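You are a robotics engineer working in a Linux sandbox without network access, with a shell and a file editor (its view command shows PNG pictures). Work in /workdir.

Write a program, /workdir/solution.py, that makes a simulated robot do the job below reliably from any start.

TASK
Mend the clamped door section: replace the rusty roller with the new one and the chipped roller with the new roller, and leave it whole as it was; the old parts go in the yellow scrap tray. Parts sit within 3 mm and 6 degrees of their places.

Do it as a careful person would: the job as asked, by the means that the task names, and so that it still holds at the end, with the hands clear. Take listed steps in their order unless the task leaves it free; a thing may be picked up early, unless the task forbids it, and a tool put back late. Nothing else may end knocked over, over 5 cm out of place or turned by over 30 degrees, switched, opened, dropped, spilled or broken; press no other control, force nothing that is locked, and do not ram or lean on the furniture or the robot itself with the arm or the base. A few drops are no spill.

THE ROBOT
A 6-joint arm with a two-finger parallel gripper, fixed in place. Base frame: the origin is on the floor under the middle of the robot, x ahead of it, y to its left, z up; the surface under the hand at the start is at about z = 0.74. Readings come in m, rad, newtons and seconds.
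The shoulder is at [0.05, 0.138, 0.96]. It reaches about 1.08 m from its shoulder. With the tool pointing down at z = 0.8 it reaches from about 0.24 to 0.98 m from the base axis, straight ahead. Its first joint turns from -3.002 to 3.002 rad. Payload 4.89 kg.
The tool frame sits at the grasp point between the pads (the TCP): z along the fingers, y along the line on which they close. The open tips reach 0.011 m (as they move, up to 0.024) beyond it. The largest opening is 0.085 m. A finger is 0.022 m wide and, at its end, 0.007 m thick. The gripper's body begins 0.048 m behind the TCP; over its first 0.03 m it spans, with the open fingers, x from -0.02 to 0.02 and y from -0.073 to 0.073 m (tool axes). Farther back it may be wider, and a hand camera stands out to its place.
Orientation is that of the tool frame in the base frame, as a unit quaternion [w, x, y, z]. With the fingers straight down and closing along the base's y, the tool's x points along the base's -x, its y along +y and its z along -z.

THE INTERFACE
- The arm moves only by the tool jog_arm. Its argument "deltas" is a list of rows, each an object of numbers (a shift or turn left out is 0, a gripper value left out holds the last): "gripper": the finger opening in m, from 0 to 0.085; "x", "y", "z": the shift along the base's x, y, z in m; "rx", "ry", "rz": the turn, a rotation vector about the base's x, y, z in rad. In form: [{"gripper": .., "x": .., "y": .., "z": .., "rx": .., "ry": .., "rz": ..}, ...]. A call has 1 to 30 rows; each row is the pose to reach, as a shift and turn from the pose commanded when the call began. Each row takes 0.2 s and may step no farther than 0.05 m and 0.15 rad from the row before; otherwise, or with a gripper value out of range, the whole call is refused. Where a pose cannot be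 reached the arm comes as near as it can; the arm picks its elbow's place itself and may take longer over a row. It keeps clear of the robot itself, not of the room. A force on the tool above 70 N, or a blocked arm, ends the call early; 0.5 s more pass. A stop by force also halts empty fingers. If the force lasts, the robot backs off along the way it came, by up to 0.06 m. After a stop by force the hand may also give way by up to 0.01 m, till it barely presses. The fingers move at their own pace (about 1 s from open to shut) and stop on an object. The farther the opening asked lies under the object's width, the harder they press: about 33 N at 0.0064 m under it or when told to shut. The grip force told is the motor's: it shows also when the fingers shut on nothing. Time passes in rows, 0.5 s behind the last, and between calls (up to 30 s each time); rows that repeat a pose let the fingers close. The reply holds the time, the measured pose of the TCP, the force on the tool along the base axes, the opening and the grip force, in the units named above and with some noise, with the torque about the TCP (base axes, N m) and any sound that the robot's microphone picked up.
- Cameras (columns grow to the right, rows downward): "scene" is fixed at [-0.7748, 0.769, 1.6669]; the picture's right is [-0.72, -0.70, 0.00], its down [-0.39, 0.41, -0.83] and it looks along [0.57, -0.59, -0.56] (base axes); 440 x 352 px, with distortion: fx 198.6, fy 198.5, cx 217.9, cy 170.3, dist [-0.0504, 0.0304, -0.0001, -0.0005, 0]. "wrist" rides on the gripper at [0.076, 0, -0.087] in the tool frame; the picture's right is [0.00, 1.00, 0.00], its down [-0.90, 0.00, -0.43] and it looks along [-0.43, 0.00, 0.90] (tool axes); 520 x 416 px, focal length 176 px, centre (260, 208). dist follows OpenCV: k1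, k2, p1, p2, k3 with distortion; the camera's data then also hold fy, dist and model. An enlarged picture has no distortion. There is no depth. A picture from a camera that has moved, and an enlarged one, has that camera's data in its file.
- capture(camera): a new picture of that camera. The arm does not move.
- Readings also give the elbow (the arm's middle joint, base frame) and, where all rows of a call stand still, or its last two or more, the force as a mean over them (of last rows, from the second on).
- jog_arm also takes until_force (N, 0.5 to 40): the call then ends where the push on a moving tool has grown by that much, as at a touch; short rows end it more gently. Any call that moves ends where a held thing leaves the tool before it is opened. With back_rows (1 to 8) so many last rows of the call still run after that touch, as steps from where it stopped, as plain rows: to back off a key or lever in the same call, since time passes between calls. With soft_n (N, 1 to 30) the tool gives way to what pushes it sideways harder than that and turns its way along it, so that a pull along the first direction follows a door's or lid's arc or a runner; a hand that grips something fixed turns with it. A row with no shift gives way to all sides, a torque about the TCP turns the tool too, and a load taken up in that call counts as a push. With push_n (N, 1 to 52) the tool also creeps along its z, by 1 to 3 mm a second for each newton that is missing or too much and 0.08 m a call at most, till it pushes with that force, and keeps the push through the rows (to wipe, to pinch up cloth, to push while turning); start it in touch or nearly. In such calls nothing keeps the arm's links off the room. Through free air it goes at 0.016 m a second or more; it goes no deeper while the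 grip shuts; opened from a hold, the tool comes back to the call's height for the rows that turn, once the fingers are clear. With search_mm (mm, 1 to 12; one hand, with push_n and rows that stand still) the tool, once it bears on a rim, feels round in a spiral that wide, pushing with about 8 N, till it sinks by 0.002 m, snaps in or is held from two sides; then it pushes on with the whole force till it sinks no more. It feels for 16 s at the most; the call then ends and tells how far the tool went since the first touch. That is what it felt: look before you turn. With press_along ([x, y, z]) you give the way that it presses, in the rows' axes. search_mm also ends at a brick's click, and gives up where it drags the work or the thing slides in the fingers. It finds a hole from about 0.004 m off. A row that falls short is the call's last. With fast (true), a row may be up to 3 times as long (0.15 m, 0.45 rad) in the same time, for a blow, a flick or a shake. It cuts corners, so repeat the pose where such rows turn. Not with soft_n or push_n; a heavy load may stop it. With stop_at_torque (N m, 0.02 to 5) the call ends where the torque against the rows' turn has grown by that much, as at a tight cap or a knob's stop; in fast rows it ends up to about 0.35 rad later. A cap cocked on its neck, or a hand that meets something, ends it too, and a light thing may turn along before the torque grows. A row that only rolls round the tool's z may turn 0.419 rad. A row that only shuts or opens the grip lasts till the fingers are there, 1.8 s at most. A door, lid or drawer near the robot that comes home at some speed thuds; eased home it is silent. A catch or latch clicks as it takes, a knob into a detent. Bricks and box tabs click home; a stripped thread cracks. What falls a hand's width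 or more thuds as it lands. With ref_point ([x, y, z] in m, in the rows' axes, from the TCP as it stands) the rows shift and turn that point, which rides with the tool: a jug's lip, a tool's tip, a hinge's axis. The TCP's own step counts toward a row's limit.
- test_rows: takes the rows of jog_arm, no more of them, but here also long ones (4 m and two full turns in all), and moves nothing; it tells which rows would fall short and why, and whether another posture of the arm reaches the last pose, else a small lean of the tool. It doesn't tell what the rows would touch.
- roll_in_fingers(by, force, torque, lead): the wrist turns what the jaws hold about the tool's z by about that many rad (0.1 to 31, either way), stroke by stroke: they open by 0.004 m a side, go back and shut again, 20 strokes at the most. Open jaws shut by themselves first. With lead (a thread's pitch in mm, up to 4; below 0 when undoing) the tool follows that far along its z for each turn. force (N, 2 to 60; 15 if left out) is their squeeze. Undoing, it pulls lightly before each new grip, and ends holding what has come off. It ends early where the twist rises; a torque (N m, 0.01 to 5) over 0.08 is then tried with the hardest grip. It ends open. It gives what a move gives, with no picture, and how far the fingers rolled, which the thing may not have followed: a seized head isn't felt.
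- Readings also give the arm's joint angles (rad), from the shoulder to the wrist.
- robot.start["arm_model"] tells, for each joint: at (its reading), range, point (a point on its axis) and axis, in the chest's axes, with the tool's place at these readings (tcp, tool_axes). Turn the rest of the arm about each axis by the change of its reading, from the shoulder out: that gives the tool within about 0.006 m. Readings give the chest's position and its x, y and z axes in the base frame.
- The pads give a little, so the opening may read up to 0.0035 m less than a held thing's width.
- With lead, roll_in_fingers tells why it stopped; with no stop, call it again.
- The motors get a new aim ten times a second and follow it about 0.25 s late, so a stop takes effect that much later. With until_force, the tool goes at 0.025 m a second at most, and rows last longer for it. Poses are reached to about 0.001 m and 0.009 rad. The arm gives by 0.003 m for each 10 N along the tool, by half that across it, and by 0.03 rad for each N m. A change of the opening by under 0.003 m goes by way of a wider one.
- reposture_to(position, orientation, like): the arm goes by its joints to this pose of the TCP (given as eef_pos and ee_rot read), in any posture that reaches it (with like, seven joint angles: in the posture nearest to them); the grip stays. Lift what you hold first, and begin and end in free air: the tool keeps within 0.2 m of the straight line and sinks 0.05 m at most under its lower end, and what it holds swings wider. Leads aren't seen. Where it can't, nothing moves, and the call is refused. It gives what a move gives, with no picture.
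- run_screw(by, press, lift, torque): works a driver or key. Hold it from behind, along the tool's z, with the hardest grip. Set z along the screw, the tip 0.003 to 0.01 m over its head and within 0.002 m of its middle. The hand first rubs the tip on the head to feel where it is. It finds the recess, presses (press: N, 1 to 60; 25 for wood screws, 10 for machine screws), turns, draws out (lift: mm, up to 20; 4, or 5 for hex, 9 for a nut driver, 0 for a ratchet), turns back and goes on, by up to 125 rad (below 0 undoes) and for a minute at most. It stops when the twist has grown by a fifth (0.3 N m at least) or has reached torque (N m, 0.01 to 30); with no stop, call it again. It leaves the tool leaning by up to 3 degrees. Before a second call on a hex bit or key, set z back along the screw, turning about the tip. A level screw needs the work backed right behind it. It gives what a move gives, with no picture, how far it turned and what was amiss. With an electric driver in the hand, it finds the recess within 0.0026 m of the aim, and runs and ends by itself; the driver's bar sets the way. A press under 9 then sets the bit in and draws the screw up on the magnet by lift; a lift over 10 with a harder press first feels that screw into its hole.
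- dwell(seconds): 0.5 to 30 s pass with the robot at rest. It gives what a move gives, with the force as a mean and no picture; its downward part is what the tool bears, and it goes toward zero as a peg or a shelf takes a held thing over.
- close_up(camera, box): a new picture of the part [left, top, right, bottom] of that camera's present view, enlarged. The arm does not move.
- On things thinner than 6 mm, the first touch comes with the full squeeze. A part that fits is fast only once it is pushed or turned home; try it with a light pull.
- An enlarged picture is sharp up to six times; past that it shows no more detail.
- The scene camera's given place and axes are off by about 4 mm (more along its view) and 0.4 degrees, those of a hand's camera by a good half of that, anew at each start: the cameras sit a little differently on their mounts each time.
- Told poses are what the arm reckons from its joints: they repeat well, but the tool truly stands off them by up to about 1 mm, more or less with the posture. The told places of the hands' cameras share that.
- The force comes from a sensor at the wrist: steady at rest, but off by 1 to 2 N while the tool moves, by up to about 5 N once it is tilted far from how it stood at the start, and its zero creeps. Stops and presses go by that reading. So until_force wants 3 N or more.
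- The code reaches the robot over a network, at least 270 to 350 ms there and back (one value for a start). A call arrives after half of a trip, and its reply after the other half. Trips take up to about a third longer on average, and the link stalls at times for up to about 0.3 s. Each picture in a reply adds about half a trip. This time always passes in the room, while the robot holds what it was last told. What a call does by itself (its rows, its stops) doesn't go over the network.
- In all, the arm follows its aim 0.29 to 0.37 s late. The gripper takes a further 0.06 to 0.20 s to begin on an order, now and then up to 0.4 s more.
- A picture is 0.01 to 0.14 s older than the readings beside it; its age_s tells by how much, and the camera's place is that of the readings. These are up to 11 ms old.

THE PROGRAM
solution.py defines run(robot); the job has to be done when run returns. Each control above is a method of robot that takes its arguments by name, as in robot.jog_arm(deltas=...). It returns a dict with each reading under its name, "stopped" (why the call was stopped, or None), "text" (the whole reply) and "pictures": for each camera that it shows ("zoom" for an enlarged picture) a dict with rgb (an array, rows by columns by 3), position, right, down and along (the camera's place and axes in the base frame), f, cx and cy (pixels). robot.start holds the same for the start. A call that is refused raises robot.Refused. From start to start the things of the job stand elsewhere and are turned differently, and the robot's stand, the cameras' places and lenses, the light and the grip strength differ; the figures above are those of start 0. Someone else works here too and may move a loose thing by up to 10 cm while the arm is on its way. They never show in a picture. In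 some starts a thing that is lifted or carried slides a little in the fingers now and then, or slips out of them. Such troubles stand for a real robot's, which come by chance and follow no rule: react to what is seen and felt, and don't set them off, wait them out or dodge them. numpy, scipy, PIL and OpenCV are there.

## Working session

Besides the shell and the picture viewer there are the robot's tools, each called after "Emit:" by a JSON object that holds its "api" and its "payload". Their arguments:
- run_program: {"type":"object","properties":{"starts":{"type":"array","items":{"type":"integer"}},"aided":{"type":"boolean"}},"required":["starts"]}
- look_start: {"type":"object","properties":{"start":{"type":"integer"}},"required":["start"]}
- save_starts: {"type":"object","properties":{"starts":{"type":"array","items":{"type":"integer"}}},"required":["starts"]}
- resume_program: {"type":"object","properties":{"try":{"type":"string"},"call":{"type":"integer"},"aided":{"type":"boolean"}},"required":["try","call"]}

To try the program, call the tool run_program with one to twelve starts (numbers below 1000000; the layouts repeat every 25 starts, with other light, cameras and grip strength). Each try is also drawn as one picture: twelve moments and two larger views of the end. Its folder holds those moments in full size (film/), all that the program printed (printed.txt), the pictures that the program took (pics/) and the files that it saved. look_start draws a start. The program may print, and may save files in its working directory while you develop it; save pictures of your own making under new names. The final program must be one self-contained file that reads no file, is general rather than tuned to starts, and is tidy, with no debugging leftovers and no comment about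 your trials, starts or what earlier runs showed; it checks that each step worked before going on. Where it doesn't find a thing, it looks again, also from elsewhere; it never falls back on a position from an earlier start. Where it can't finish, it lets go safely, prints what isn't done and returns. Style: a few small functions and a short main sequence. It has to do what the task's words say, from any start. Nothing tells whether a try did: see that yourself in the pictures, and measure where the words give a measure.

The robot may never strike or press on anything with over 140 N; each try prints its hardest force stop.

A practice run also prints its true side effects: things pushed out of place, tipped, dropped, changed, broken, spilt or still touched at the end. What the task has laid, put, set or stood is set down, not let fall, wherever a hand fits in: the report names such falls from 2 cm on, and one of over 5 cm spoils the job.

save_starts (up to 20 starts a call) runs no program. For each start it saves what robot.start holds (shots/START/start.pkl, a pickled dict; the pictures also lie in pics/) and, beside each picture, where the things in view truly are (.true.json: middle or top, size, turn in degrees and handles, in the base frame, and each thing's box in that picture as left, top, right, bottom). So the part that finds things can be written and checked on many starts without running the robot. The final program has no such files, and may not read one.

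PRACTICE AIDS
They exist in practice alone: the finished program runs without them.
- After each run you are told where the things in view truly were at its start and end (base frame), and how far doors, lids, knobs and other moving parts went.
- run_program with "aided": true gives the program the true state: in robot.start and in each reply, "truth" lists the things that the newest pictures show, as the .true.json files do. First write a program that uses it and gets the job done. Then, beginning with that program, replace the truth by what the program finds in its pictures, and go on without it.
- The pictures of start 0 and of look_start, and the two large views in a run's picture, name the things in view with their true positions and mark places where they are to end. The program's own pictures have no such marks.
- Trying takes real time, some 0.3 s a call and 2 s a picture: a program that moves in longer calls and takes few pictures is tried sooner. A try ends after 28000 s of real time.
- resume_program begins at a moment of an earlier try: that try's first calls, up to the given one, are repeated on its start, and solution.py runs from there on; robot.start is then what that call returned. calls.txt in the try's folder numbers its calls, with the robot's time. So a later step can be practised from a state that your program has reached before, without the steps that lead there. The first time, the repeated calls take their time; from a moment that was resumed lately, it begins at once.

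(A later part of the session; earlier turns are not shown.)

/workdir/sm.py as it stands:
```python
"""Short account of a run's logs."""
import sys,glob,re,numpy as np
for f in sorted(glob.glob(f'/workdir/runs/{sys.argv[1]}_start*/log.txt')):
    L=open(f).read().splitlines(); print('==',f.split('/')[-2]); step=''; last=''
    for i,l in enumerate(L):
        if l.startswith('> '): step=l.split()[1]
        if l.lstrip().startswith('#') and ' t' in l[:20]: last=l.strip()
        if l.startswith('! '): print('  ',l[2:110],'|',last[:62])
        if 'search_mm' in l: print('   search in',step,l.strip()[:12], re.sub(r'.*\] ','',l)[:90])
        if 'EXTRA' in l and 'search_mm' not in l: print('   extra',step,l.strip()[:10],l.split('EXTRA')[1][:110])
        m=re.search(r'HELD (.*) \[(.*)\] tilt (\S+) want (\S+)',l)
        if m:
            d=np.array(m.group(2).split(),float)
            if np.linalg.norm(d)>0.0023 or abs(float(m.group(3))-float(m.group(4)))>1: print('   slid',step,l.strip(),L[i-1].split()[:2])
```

Emit:
{"api": "run_program", "payload": {"starts": [157,161,163,186,167,168], "aided": true}}

```text
start 157: the program ran to its end; ended at 497 s after 233 calls; force stops 0; side effects: none; picture: runs/032_start157/film.png
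truly, at the start (base frame, m): new roller middle [0.637, 0.699, 0.749], turned 26.0 degrees; new roller middle [0.573, 0.448, 0.749], turned -21.0 degrees; cover strip middle [0.746, 0.435, 0.799], turned -45.0 degrees; rusty roller middle [0.622, 0.544, 0.777], turned -45.0 degrees; chipped roller middle [0.855, 0.311, 0.777], turned -45.0 degrees; yellow scrap tray top [0.964, 0.204, 0.744], turned -54.0 degrees
truly, at the end (base frame, m): new roller middle [0.622, 0.544, 0.777], turned -45.0 degrees; new roller middle [0.855, 0.311, 0.777], turned -45.0 degrees; cover strip middle [0.746, 0.435, 0.799], turned -45.0 degrees; rusty roller middle [0.988, 0.224, 0.753], turned -55.0 degrees; chipped roller middle [0.938, 0.187, 0.753], turned -54.0 degrees; yellow scrap tray top [0.964, 0.204, 0.744], turned -54.0 degrees; new roller wheel middle [0.612, 0.535, 0.777], turned to 0.3 degrees (shut 0.0, open 360.0); leaflet middle [0.961, 0.618, 0.875], turned -46.0 degrees; end block middle [0.432, 0.779, 0.752], turned -42.0 degrees; grease tub middle [0.622, 0.891, 0.775], turned -33.0 degrees; new roller wheel middle [0.846, 0.302, 0.777], turned to 0.3 degrees (shut 0.0, open 360.0); axle cap middle [0.449, 0.845, 0.747], turned -45.0 degrees
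truly, parts that move: rusty roller wheel turns from 0 (shut) to 360 (open) degrees: 0 at the start, 0 to 0 on the way, -0 at the end; chipped roller wheel turns from 0 (shut) to 360 (open) degrees: 0 at the start, 0 to 0 on the way, 0 at the end; new roller wheel turns from 0 (shut) to 360 (open) degrees: 0 at the start, 0 to 0.3 on the way, 0.3 at the end; new roller wheel turns from 0 (shut) to 360 (open) degrees: 0 at the start, 0 to 0 on the way, 0 at the end; new roller wheel turns from 0 (shut) to 360 (open) degrees: 0 at the start, 0 to 0 on the way, 0 at the end; new roller wheel turns from 0 (shut) to 360 (open) degrees: -0.1 at the start, -0.1 to -0.1 on the way, -0.1 at the end; new roller wheel turns from 0 (shut) to 360 (open) degrees: -0.1 at the start, -0.1 to -0.1 on the way, -0.1 at the end; new roller wheel turns from 0 (shut) to 360 (open) degrees: 0.3 at the start, 0.3 to 0.3 on the way, 0.3 at the end
The door section is mended.

start 161: the program ran to its end; ended at 524 s after 243 calls; force stops 0; side effects: none; picture: runs/032_start161/film.png
truly, at the start (base frame, m): new roller middle [0.716, -0.117, 0.749], turned 15.0 degrees; new roller middle [0.823, -0.049, 0.749], turned 77.0 degrees; cover strip middle [0.585, -0.32, 0.799], turned -90.0 degrees; rusty roller middle [0.574, -0.155, 0.777], turned -90.0 degrees; chipped roller middle [0.574, -0.485, 0.777], turned -90.0 degrees; yellow scrap tray top [0.515, -0.673, 0.744], turned -115.0 degrees; rusty roller wheel middle [0.561, -0.155, 0.777], turned to 0.0 degrees (shut 0.0, open 360.0); end block middle [0.606, 0.145, 0.752], turned -87.0 degrees; axle cap middle [0.665, 0.18, 0.747], turned -90.0 degrees; spacer ring middle [0.598, 0.205, 0.744], turned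 -90.0 degrees; side plate middle [0.526, 0.255, 0.751], turned -90.0 degrees; grease tub middle [0.82, 0.09, 0.775], turned -78.0 degrees; plate rest middle [0.526, 0.255, 0.745], turned -90.0 degrees; knurled nut middle [0.674, 0.238, 0.746], turned -90.0 degrees; grooved wheel middle [0.608, 0.27, 0.746], turned -90.0 degrees
truly, at the end (base frame, m): new roller middle [0.575, -0.155, 0.777], turned -90.0 degrees; new roller middle [0.575, -0.484, 0.777], turned -90.0 degrees; cover strip middle [0.585, -0.32, 0.799], turned -90.0 degrees; rusty roller middle [0.545, -0.686, 0.753], turned -115.0 degrees; chipped roller middle [0.488, -0.66, 0.753], turned -116.0 degrees; yellow scrap tray top [0.515, -0.673, 0.744], turned -115.0 degrees; new roller wheel middle [0.561, -0.154, 0.777], turned to 10.0 degrees (shut 0.0, open 360.0); end block middle [0.606, 0.145, 0.752], turned -87.0 degrees; grease tub middle [0.82, 0.09, 0.775], turned -78.0 degrees; new roller wheel middle [0.561, -0.484, 0.777], turned to 16.6 degrees (shut 0.0, open 360.0); axle cap middle [0.665, 0.18, 0.747], turned -90.0 degrees; leaflet middle [0.886, -0.402, 0.875], turned -84.0 degrees
truly, parts that move: rusty roller wheel turns from 0 (shut) to 360 (open) degrees: 0 at the start, 0 to 0 on the way, 0 at the end; chipped roller wheel turns from 0 (shut) to 360 (open) degrees: 0 at the start, 0 to 0 on the way, 0 at the end; new roller wheel turns from 0 (shut) to 360 (open) degrees: 0 at the start, -0.1 to 16.6 on the way, 10 at the end; new roller wheel turns from 0 (shut) to 360 (open) degrees: 0 at the start, 0 to 0 on the way, 0 at the end; new roller wheel turns from 0 (shut) to 360 (open) degrees: 0 at the start, 0 to 0 on the way, 0 at the end; new roller wheel turns from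 0 (shut) to 360 (open) degrees: 10 at the start, 10 to 10 on the way, 10 at the end; new roller wheel turns from 0 (shut) to 360 (open) degrees: 16.6 at the start, 16.6 to 16.6 on the way, 16.6 at the end
Miss: the new roller is not where it was
The door section is mended.

start 163: the program ran to its end; ended at 811 s after 373 calls; force stops 0; side effects: none; picture: runs/032_start163/film.png
truly, at the start (base frame, m): new roller middle [0.438, 0.792, 0.749], turned -75.0 degrees; new roller middle [0.379, 0.466, 0.749], turned -32.0 degrees; cover strip middle [0.605, 0.435, 0.799], turned -45.0 degrees; chipped roller middle [0.714, 0.311, 0.777], turned -45.0 degrees; yellow scrap tray top [0.881, 0.251, 0.744], turned -43.0 degrees; chipped roller wheel middle [0.704, 0.301, 0.777], turned to 0.0 degrees (shut 0.0, open 360.0)
truly, at the end (base frame, m): new roller middle [0.438, 0.687, 0.77], turned 108.0 degrees; cover strip middle [0.443, 0.272, 0.747], turned -45.0 degrees; rusty roller middle [0.904, 0.276, 0.753], turned -43.0 degrees; chipped roller middle [0.861, 0.23, 0.753], turned -42.0 degrees; yellow scrap tray top [0.881, 0.251, 0.744], turned -43.0 degrees; chipped roller wheel middle [0.851, 0.22, 0.753], turned to 0.0 degrees (shut 0.0, open 360.0); yellow scrap tray middle [0.881, 0.251, 0.755], turned -43.0 degrees; rusty roller wheel middle [0.894, 0.266, 0.753], turned to 0.0 degrees (shut 0.0, open 360.0)
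truly, parts that move: chipped roller wheel turns from 0 (shut) to 360 (open) degrees: 0 at the start, 0 to 0 on the way, 0 at the end; rusty roller wheel turns from 0 (shut) to 360 (open) degrees: 0 at the start, 0 to 0 on the way, 0 at the end; new roller wheel turns from 0 (shut) to 360 (open) degrees: 0 at the start, -35.2 to 3.9 on the way, 0.1 at the end; new roller wheel turns from 0 (shut) to 360 (open) degrees: 0 at the start, 0 to 0 on the way, 0 at the end; new roller wheel turns from 0 (shut) to 360 (open) degrees: 0 at the start, 0 to 0 on the way, 0 at the end
Miss: the new roller slipped out of the fingers
Miss: the new roller slipped out of the fingers
Miss: no new roller was found
Miss: no new roller was found
Miss: no new roller was found
Miss: no new roller was found
Miss: no new roller was found
Miss: no new roller was found
Not done: slide a new roller in; push its rivet home; put the cover strip back

start 186: the program ran to its end; ended at 520 s after 233 calls; force stops 0; side effects: none; picture: runs/032_start186/film.png
truly, at the start (base frame, m): new roller middle [0.716, -0.117, 0.749], turned 15.0 degrees; new roller middle [0.823, -0.049, 0.749], turned 77.0 degrees; cover strip middle [0.585, -0.32, 0.799], turned -90.0 degrees; rusty roller middle [0.574, -0.155, 0.777], turned -90.0 degrees; chipped roller middle [0.574, -0.485, 0.777], turned -90.0 degrees; yellow scrap tray top [0.515, -0.673, 0.744], turned -115.0 degrees; end block middle [0.606, 0.145, 0.752], turned -87.0 degrees; spacer ring middle [0.598, 0.205, 0.744], turned -90.0 degrees; axle cap middle [0.665, 0.18, 0.747], turned -90.0 degrees; side plate middle [0.526, 0.255, 0.751], turned -90.0 degrees; plate rest middle [0.526, 0.255, 0.745], turned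 -90.0 degrees; grooved wheel middle [0.608, 0.27, 0.746], turned -90.0 degrees; knurled nut middle [0.674, 0.238, 0.746], turned -90.0 degrees; rusty roller wheel middle [0.561, -0.155, 0.777], turned to 0.0 degrees (shut 0.0, open 360.0); grease tub middle [0.82, 0.09, 0.775], turned -78.0 degrees; sweeper brush middle [0.67, 0.31, 0.751], turned -94.0 degrees
truly, at the end (base frame, m): new roller middle [0.574, -0.156, 0.777], turned -89.0 degrees; new roller middle [0.575, -0.486, 0.777], turned -90.0 degrees; cover strip middle [0.585, -0.32, 0.799], turned -90.0 degrees; rusty roller middle [0.544, -0.688, 0.753], turned -115.0 degrees; chipped roller middle [0.486, -0.661, 0.753], turned -115.0 degrees; yellow scrap tray top [0.515, -0.673, 0.744], turned -115.0 degrees; new roller wheel middle [0.561, -0.486, 0.777], turned to 9.4 degrees (shut 0.0, open 360.0); rusty roller wheel middle [0.532, -0.683, 0.753], turned to -0.0 degrees (shut 0.0, open 360.0); chipped roller wheel middle [0.474, -0.655, 0.753], turned to 0.0 degrees (shut 0.0, open 360.0); yellow scrap tray middle [0.515, -0.673, 0.755], turned -115.0 degrees; leaflet middle [0.885, -0.403, 0.875], turned -84.0 degrees; new roller wheel middle [0.561, -0.156, 0.777], turned to 10.0 degrees (shut 0.0, open 360.0)
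truly, parts that move: rusty roller wheel turns from 0 (shut) to 360 (open) degrees: 0 at the start, 0 to 0 on the way, -0 at the end; chipped roller wheel turns from 0 (shut) to 360 (open) degrees: 0 at the start, 0 to 0 on the way, 0 at the end; new roller wheel turns from 0 (shut) to 360 (open) degrees: 0 at the start, -0.1 to 10 on the way, 9.4 at the end; new roller wheel turns from 0 (shut) to 360 (open) degrees: 0 at the start, 0 to 0 on the way, 0 at the end; new roller wheel turns from 0 (shut) to 360 (open) degrees: 0 at the start, 0 to 0 on the way, 0 at the end; new roller wheel turns from 0 (shut) to 360 (open) degrees: 10 at the start, 10 to 10 on the way, 10 at the end; new roller wheel turns from 0 (shut) to 360 (open) degrees: 9.4 at the start, 9.4 to 9.4 on the way, 9.4 at the end
The door section is mended.

start 167: the program ran to its end; ended at 496 s after 228 calls; force stops 0; side effects: none; picture: runs/032_start167/film.png
truly, at the start (base frame, m): new roller middle [0.425, 0.759, 0.749], turned 87.0 degrees; new roller middle [0.306, 0.842, 0.749], turned 162.0 degrees; cover strip middle [0.534, 0.506, 0.799], turned -45.0 degrees; rusty roller middle [0.41, 0.615, 0.777], turned -45.0 degrees; chipped roller middle [0.643, 0.381, 0.777], turned -45.0 degrees; yellow scrap tray top [0.804, 0.285, 0.744], turned -45.0 degrees; rusty roller wheel middle [0.4, 0.605, 0.777], turned to 0.0 degrees (shut 0.0, open 360.0)
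truly, at the end (base frame, m): new roller middle [0.41, 0.615, 0.777], turned -45.0 degrees; new roller middle [0.643, 0.381, 0.777], turned -45.0 degrees; cover strip middle [0.534, 0.506, 0.799], turned -45.0 degrees; rusty roller middle [0.828, 0.309, 0.753], turned -45.0 degrees; chipped roller middle [0.783, 0.264, 0.753], turned -45.0 degrees; yellow scrap tray top [0.804, 0.285, 0.744], turned -45.0 degrees; new roller wheel middle [0.401, 0.605, 0.777], turned to -28.7 degrees (shut 0.0, open 360.0); leaflet middle [0.729, 0.651, 0.875], turned -38.0 degrees; end block middle [0.22, 0.849, 0.752], turned -42.0 degrees; grease tub middle [0.41, 0.962, 0.775], turned -33.0 degrees; new roller wheel middle [0.634, 0.372, 0.777], turned to -0.5 degrees (shut 0.0, open 360.0); axle cap middle [0.237, 0.916, 0.747], turned -45.0 degrees
truly, parts that move: rusty roller wheel turns from 0 (shut) to 360 (open) degrees: 0 at the start, 0 to 0 on the way, 0 at the end; chipped roller wheel turns from 0 (shut) to 360 (open) degrees: 0 at the start, 0 to 0 on the way, 0 at the end; new roller wheel turns from 0 (shut) to 360 (open) degrees: 0 at the start, -28.7 to 0 on the way, -28.7 at the end; new roller wheel turns from 0 (shut) to 360 (open) degrees: 0 at the start, 0 to 0 on the way, 0 at the end; new roller wheel turns from 0 (shut) to 360 (open) degrees: 0 at the start, 0 to 0 on the way, 0 at the end; new roller wheel turns from 0 (shut) to 360 (open) degrees: -28.7 at the start, -28.7 to -28.7 on the way, -28.7 at the end; new roller wheel turns from 0 (shut) to 360 (open) degrees: -0.5 at the start, -0.5 to -0.5 on the way, -0.5 at the end
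The door section is mended.

start 168: the program ran to its end; ended at 526 s after 232 calls; force stops 0; side effects: none; picture: runs/032_start168/film.png
truly, at the start (base frame, m): new roller middle [0.446, 0.776, 0.749], turned -88.0 degrees; new roller middle [0.58, 0.737, 0.749], turned -38.0 degrees; cover strip middle [0.64, 0.541, 0.799], turned -45.0 degrees; rusty roller middle [0.516, 0.65, 0.777], turned -45.0 degrees; yellow scrap tray top [0.943, 0.298, 0.744], turned -22.0 degrees
truly, at the end (base frame, m): new roller middle [0.749, 0.417, 0.777], turned -45.0 degrees; new roller middle [0.516, 0.65, 0.777], turned -45.0 degrees; cover strip middle [0.64, 0.541, 0.799], turned -45.0 degrees; rusty roller middle [0.954, 0.329, 0.753], turned -21.0 degrees; chipped roller middle [0.932, 0.271, 0.753], turned -21.0 degrees; yellow scrap tray top [0.943, 0.298, 0.744], turned -22.0 degrees; new roller wheel middle [0.507, 0.64, 0.777], turned to -0.3 degrees (shut 0.0, open 360.0); end block middle [0.326, 0.885, 0.752], turned -42.0 degrees; grease tub middle [0.516, 0.997, 0.775], turned -33.0 degrees; leaflet middle [0.875, 0.784, 0.875], turned -48.0 degrees; new roller wheel middle [0.739, 0.408, 0.777], turned to 35.2 degrees (shut 0.0, open 360.0); axle cap middle [0.343, 0.951, 0.747], turned -45.0 degrees
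truly, parts that move: rusty roller wheel turns from 0 (shut) to 360 (open) degrees: 0 at the start, 0 to 0 on the way, -0 at the end; chipped roller wheel turns from 0 (shut) to 360 (open) degrees: 0 at the start, 0 to 0 on the way, 0 at the end; new roller wheel turns from 0 (shut) to 360 (open) degrees: 0 at the start, 0 to 0 on the way, 0 at the end; new roller wheel turns from 0 (shut) to 360 (open) degrees: 0 at the start, 0 to 0 on the way, 0 at the end; new roller wheel turns from 0 (shut) to 360 (open) degrees: 0 at the start, -0.3 to 35.2 on the way, -0.3 at the end; new roller wheel turns from 0 (shut) to 360 (open) degrees: -0.1 at the start, -0.1 to -0.1 on the way, -0.1 at the end; new roller wheel turns from 0 (shut) to 360 (open) degrees: -0.3 at the start, -0.3 to -0.3 on the way, -0.3 at the end; new roller wheel turns from 0 (shut) to 360 (open) degrees: 35.2 at the start, 35.2 to 35.2 on the way, 35.2 at the end
The door section is mended.
```

```bash
cd /workdir && python3 sm.py 032; grep -n "slipped" -B22 runs/032_start163/log.txt | cut -c1-190 | sed -n 1,75p
```

```text
== 032_start157
== 032_start161
   insert_roller Miss('the new roller is not where it was') | #186 t406 jog 3 (0.1496 -0.1517 0.7984 y0.4) lean0 F(0.4 0.5 0
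== 032_start163
   slid scrap_roller HELD rusty roller [ 0.0008 -0.0002 -0.0014] tilt 3 want 0 ['#60', 'pic13']
   slid scrap_roller HELD rusty roller [ 0.0005  0.     -0.0014] tilt 4 want 0 ['#64', 'pic14']
   insert_roller Miss('the new roller slipped out of the fingers') | #85 t186 jog 6 (-0.3688 0.1348 0.8525 y-30.2) lean0 F(-0.3 -0.
   insert_roller Miss('the new roller slipped out of the fingers') | #102 t219 jog 22 (-0.3035 0.0505 0.8520 y-3.7) lean9 F(-0.0 -0
   slid scrap_roller HELD chipped roller [ 0.0007 -0.0008 -0.0017] tilt 4 want 0 ['#165', 'pic35']
   slid scrap_roller HELD chipped roller [ 0.0003 -0.0006 -0.0023] tilt 7 want 0 ['#169', 'pic36']
   insert_roller Miss('no new roller was found') | #207 t440 jog 5 (0.4999 -0.0783 1.0403 y-0.3) lean6 F(-0.4 0.1
   insert_roller Miss('no new roller was found') | #240 t513 jog 5 (0.5000 -0.0782 1.0399 y-0.2) lean6 F(-0.7 0.7
   insert_roller Miss('no new roller was found') | #273 t587 jog 5 (0.5001 -0.0781 1.0405 y0.1) lean6 F(-0.8 0.1 
   insert_roller Miss('no new roller was found') | #306 t661 jog 5 (0.5000 -0.0779 1.0402 y-0.1) lean6 F(-0.8 -0.
   insert_roller Miss('no new roller was found') | #339 t734 jog 5 (0.5002 -0.0780 1.0398 y-0.2) lean6 F(-0.6 0.3
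   insert_roller Miss('no new roller was found') | #372 t810 jog 5 (0.4999 -0.0784 1.0402 y0.1) lean6 F(-0.8 -0.1
== 032_start167
   slid scrap_roller HELD chipped roller [-0.0005 -0.0008 -0.0017] tilt 4 want 0 ['#144', 'pic27']
   slid scrap_roller HELD chipped roller [-0.0005 -0.0014 -0.002 ] tilt 4 want 0 ['#148', 'pic28']
== 032_start168
   slid scrap_roller HELD rusty roller [ 0.0005 -0.0009 -0.0014] tilt 7 want 11 ['#59', 'pic13']
   slid scrap_roller HELD rusty roller [-0.0001 -0.0005 -0.0016] tilt 7 want 11 ['#63', 'pic14']
   slid insert_roller HELD new roller [ 0.0003  0.0002 -0.0003] tilt 4 want 0 ['#87', 'pic20']
   search in insert_roller #107 t242 jo (-0.1638 -0.0345 0.7926 y0.3) lean1 F(-8.3 -7.8 -0.8) w0.0518  EXTRA {'the tool went since
   slid refit_rivet HELD push rivet [-0.0002  0.0001  0.0005] tilt 2 want 0 ['#118', 'pic25']
   search in refit_rivet #120 t275 jo (-0.1648 0.0019 0.8188 y-0.1) lean0 F(-0.7 -0.4 0.6) w0.0134 stopped in row 3: it sank and
== 032_start186
159-      < best_fit [(-0.4650 0.0209 0.7590 y14.5) 0.5916]
160-      < best_fit [(-0.5205 0.0030 0.7590 y0.3) 0.5421]
161-      < best_fit [(-0.5500 0.0988 0.7590 y156.4) 0.4220]
162-      < best_fit [(-0.2109 0.0159 0.7590 y89.5) 0.5592]
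163-      < best_fit [(-0.4434 0.2548 0.7590 y-27.3) 0.6038]
164-    < locate new roller(-0.3697 0.1350 0.7590 y-30.1)
165-    < loose_grip rel[0.     0.     0.0033]lean0
166-    > free_place (-0.0000 -0.0000 0.7920 y-0.0) new roller(-0.3697 0.1350 0.7590 y-30.1) rel[0.     0.     0.0033]lean0 [-0.1650 -0.1200] [0 -0.8000 0.8000 -1.6000 1.6000]
167-      #76 t167 jog 12 (-0.0826 -0.1801 1.0389 y0.1) lean0 F(-0.3 -0.4 0.0) w0.0664  
168-      #77 pic18
169-    < free_place (-0.0300 -0.1100 0.7590 y-0.0)
170-    #78 t172 jog 13 (-0.3700 0.1348 0.9224 y-30.2) lean0 F(-0.4 -0.1 -0.2) w0.0664  
171-    > take new roller(-0.3697 0.1350 0.7590 y-30.1) rel[0.     0.     0.0033]lean0
172-      #79 t174 jog 3 (-0.3696 0.1344 0.8516 y-30.2) lean0 F(-0.4 -0.1 0.3) w0.0664  
173-      #80 t176 jog 3 (-0.3698 0.1354 0.7975 y-30.2) lean0 F(-0.6 0.1 0.1) w0.0664  
174-      #81 pic19 new rol(-0.3693 0.1346 0.7490 y-30.0)t0
175-      < fit [(-0.3691 0.1349 0.7590 y-30.3) 0.9530]
176-      #82 t178 jog 2 (-0.3686 0.1348 0.7924 y-30.2) lean0 F(-0.4 -0.1 0.2) w0.0664  
177-      #83 t181 jog 12 until_force=6 (-0.3687 0.1353 0.7627 y-30.2) lean0 F(-0.3 -0.3 0.0) w0.0664  
178-      #84 t183 jog 3 (-0.3685 0.1351 0.7618 y-30.2) lean0 F(-0.2 -0.1 0.0) w0.0519  
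179-    > set_down (-0.0300 -0.1100 0.7590 y-0.0)
180-      #85 t186 jog 6 (-0.3688 0.1348 0.8525 y-30.2) lean0 F(-0.3 -0.1 -0.3) w0.0000 stopped in row 6: the held thing left the tool;  
181:    ! set_down Miss('the new roller slipped out of the fingers')
182:  ! take_loose_roller Miss('the new roller slipped out of the fingers')
183:! insert_roller Miss('the new roller slipped out of the fingers')
--
202-      < best_fit [(-0.5786 0.0337 0.7590 y152.1) 0.5716]
203-      < best_fit [(-0.4368 0.2788 0.7590 y-147.0) 0.5867]
204-      < best_fit [(-0.5115 0.0145 0.7590 y100.2) 0.5229]
205-      < best_fit [(-0.5474 0.0955 0.7590 y130.1) 0.4266]
206-    < locate new roller(-0.4212 0.1607 0.7590 y-4.9)
207-    < loose_grip rel[ 0.     -0.0287  0.0047]lean9
208-    > free_place (-0.0000 -0.0000 0.7920 y-0.0) new roller(-0.4212 0.1607 0.7590 y-4.9) rel[ 0.     -0.0287  0.0047]lean9 [-0.1650 -0.1200] [0 -0.8000 0.8000 -1.6000 1.6000]
209-      #92 t199 jog 13 (-0.0826 -0.1801 1.0393 y0.1) lean0 F(-0.1 -0.1 -0.1) w0.0139  
210-      #93 pic22
211-    < free_place (-0.0300 -0.1100 0.7590 y-0.0)
212-    #94 t204 jog 13 (-0.4242 0.1320 0.9228 y-4.8) lean8 F(-0.6 0.1 0.0) w0.0667  
213-    > take new roller(-0.4212 0.1607 0.7590 y-4.9) rel[ 0.     -0.0287  0.0047]lean9
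214-      #95 t205 jog 3 (-0.4239 0.1324 0.8523 y-4.8) lean9 F(-0.1 -0.1 -0.1) w0.0667  
215-      #96 t207 jog 3 (-0.4237 0.1321 0.7994 y-4.8) lean9 F(-0.4 -0.4 -0.1) w0.0667  
216-      #97 pic23 new rol(-0.4209 0.1608 0.7490 y-5.0)t0
217-      < fit [(-0.4208 0.1609 0.7590 y-5.1) 0.9832]
218-      #98 t209 jog 2 (-0.4228 0.1325 0.7943 y-5.4) lean9 F(-0.1 0.2 -0.6) w0.0667  
219-      #99 t212 jog 12 until_force=6 (-0.4228 0.1323 0.7637 y-5.4) lean9 F(-0.1 -0.4 0.1) w0.0667  
220-      #100 t214 jog 3 (-0.4231 0.1325 0.7629 y-4.9) lean9 F(-0.4 0.0 -0.3) w0.0519  
221-    > set_down (-0.0300 -0.1100 0.7590 y-0.0)
222-      #101 t216 jog 6 (-0.4229 0.1321 0.8515 y-5.0) lean8 F(-0.1 -0.1 -1.5) w0.0519  
223-      #102 t219 jog 22 (-0.3035 0.0505 0.8520 y-3.7) lean9 F(-0.0 -0.1 0.4) w0.0000 stopped in row 9: the held thing left the tool;  
224:    ! set_down Miss('the new roller slipped out of the fingers')
225:  ! take_loose_roller Miss('the new roller slipped out of the fingers')
226:! insert_roller Miss('the new roller slipped out of the fingers')
```

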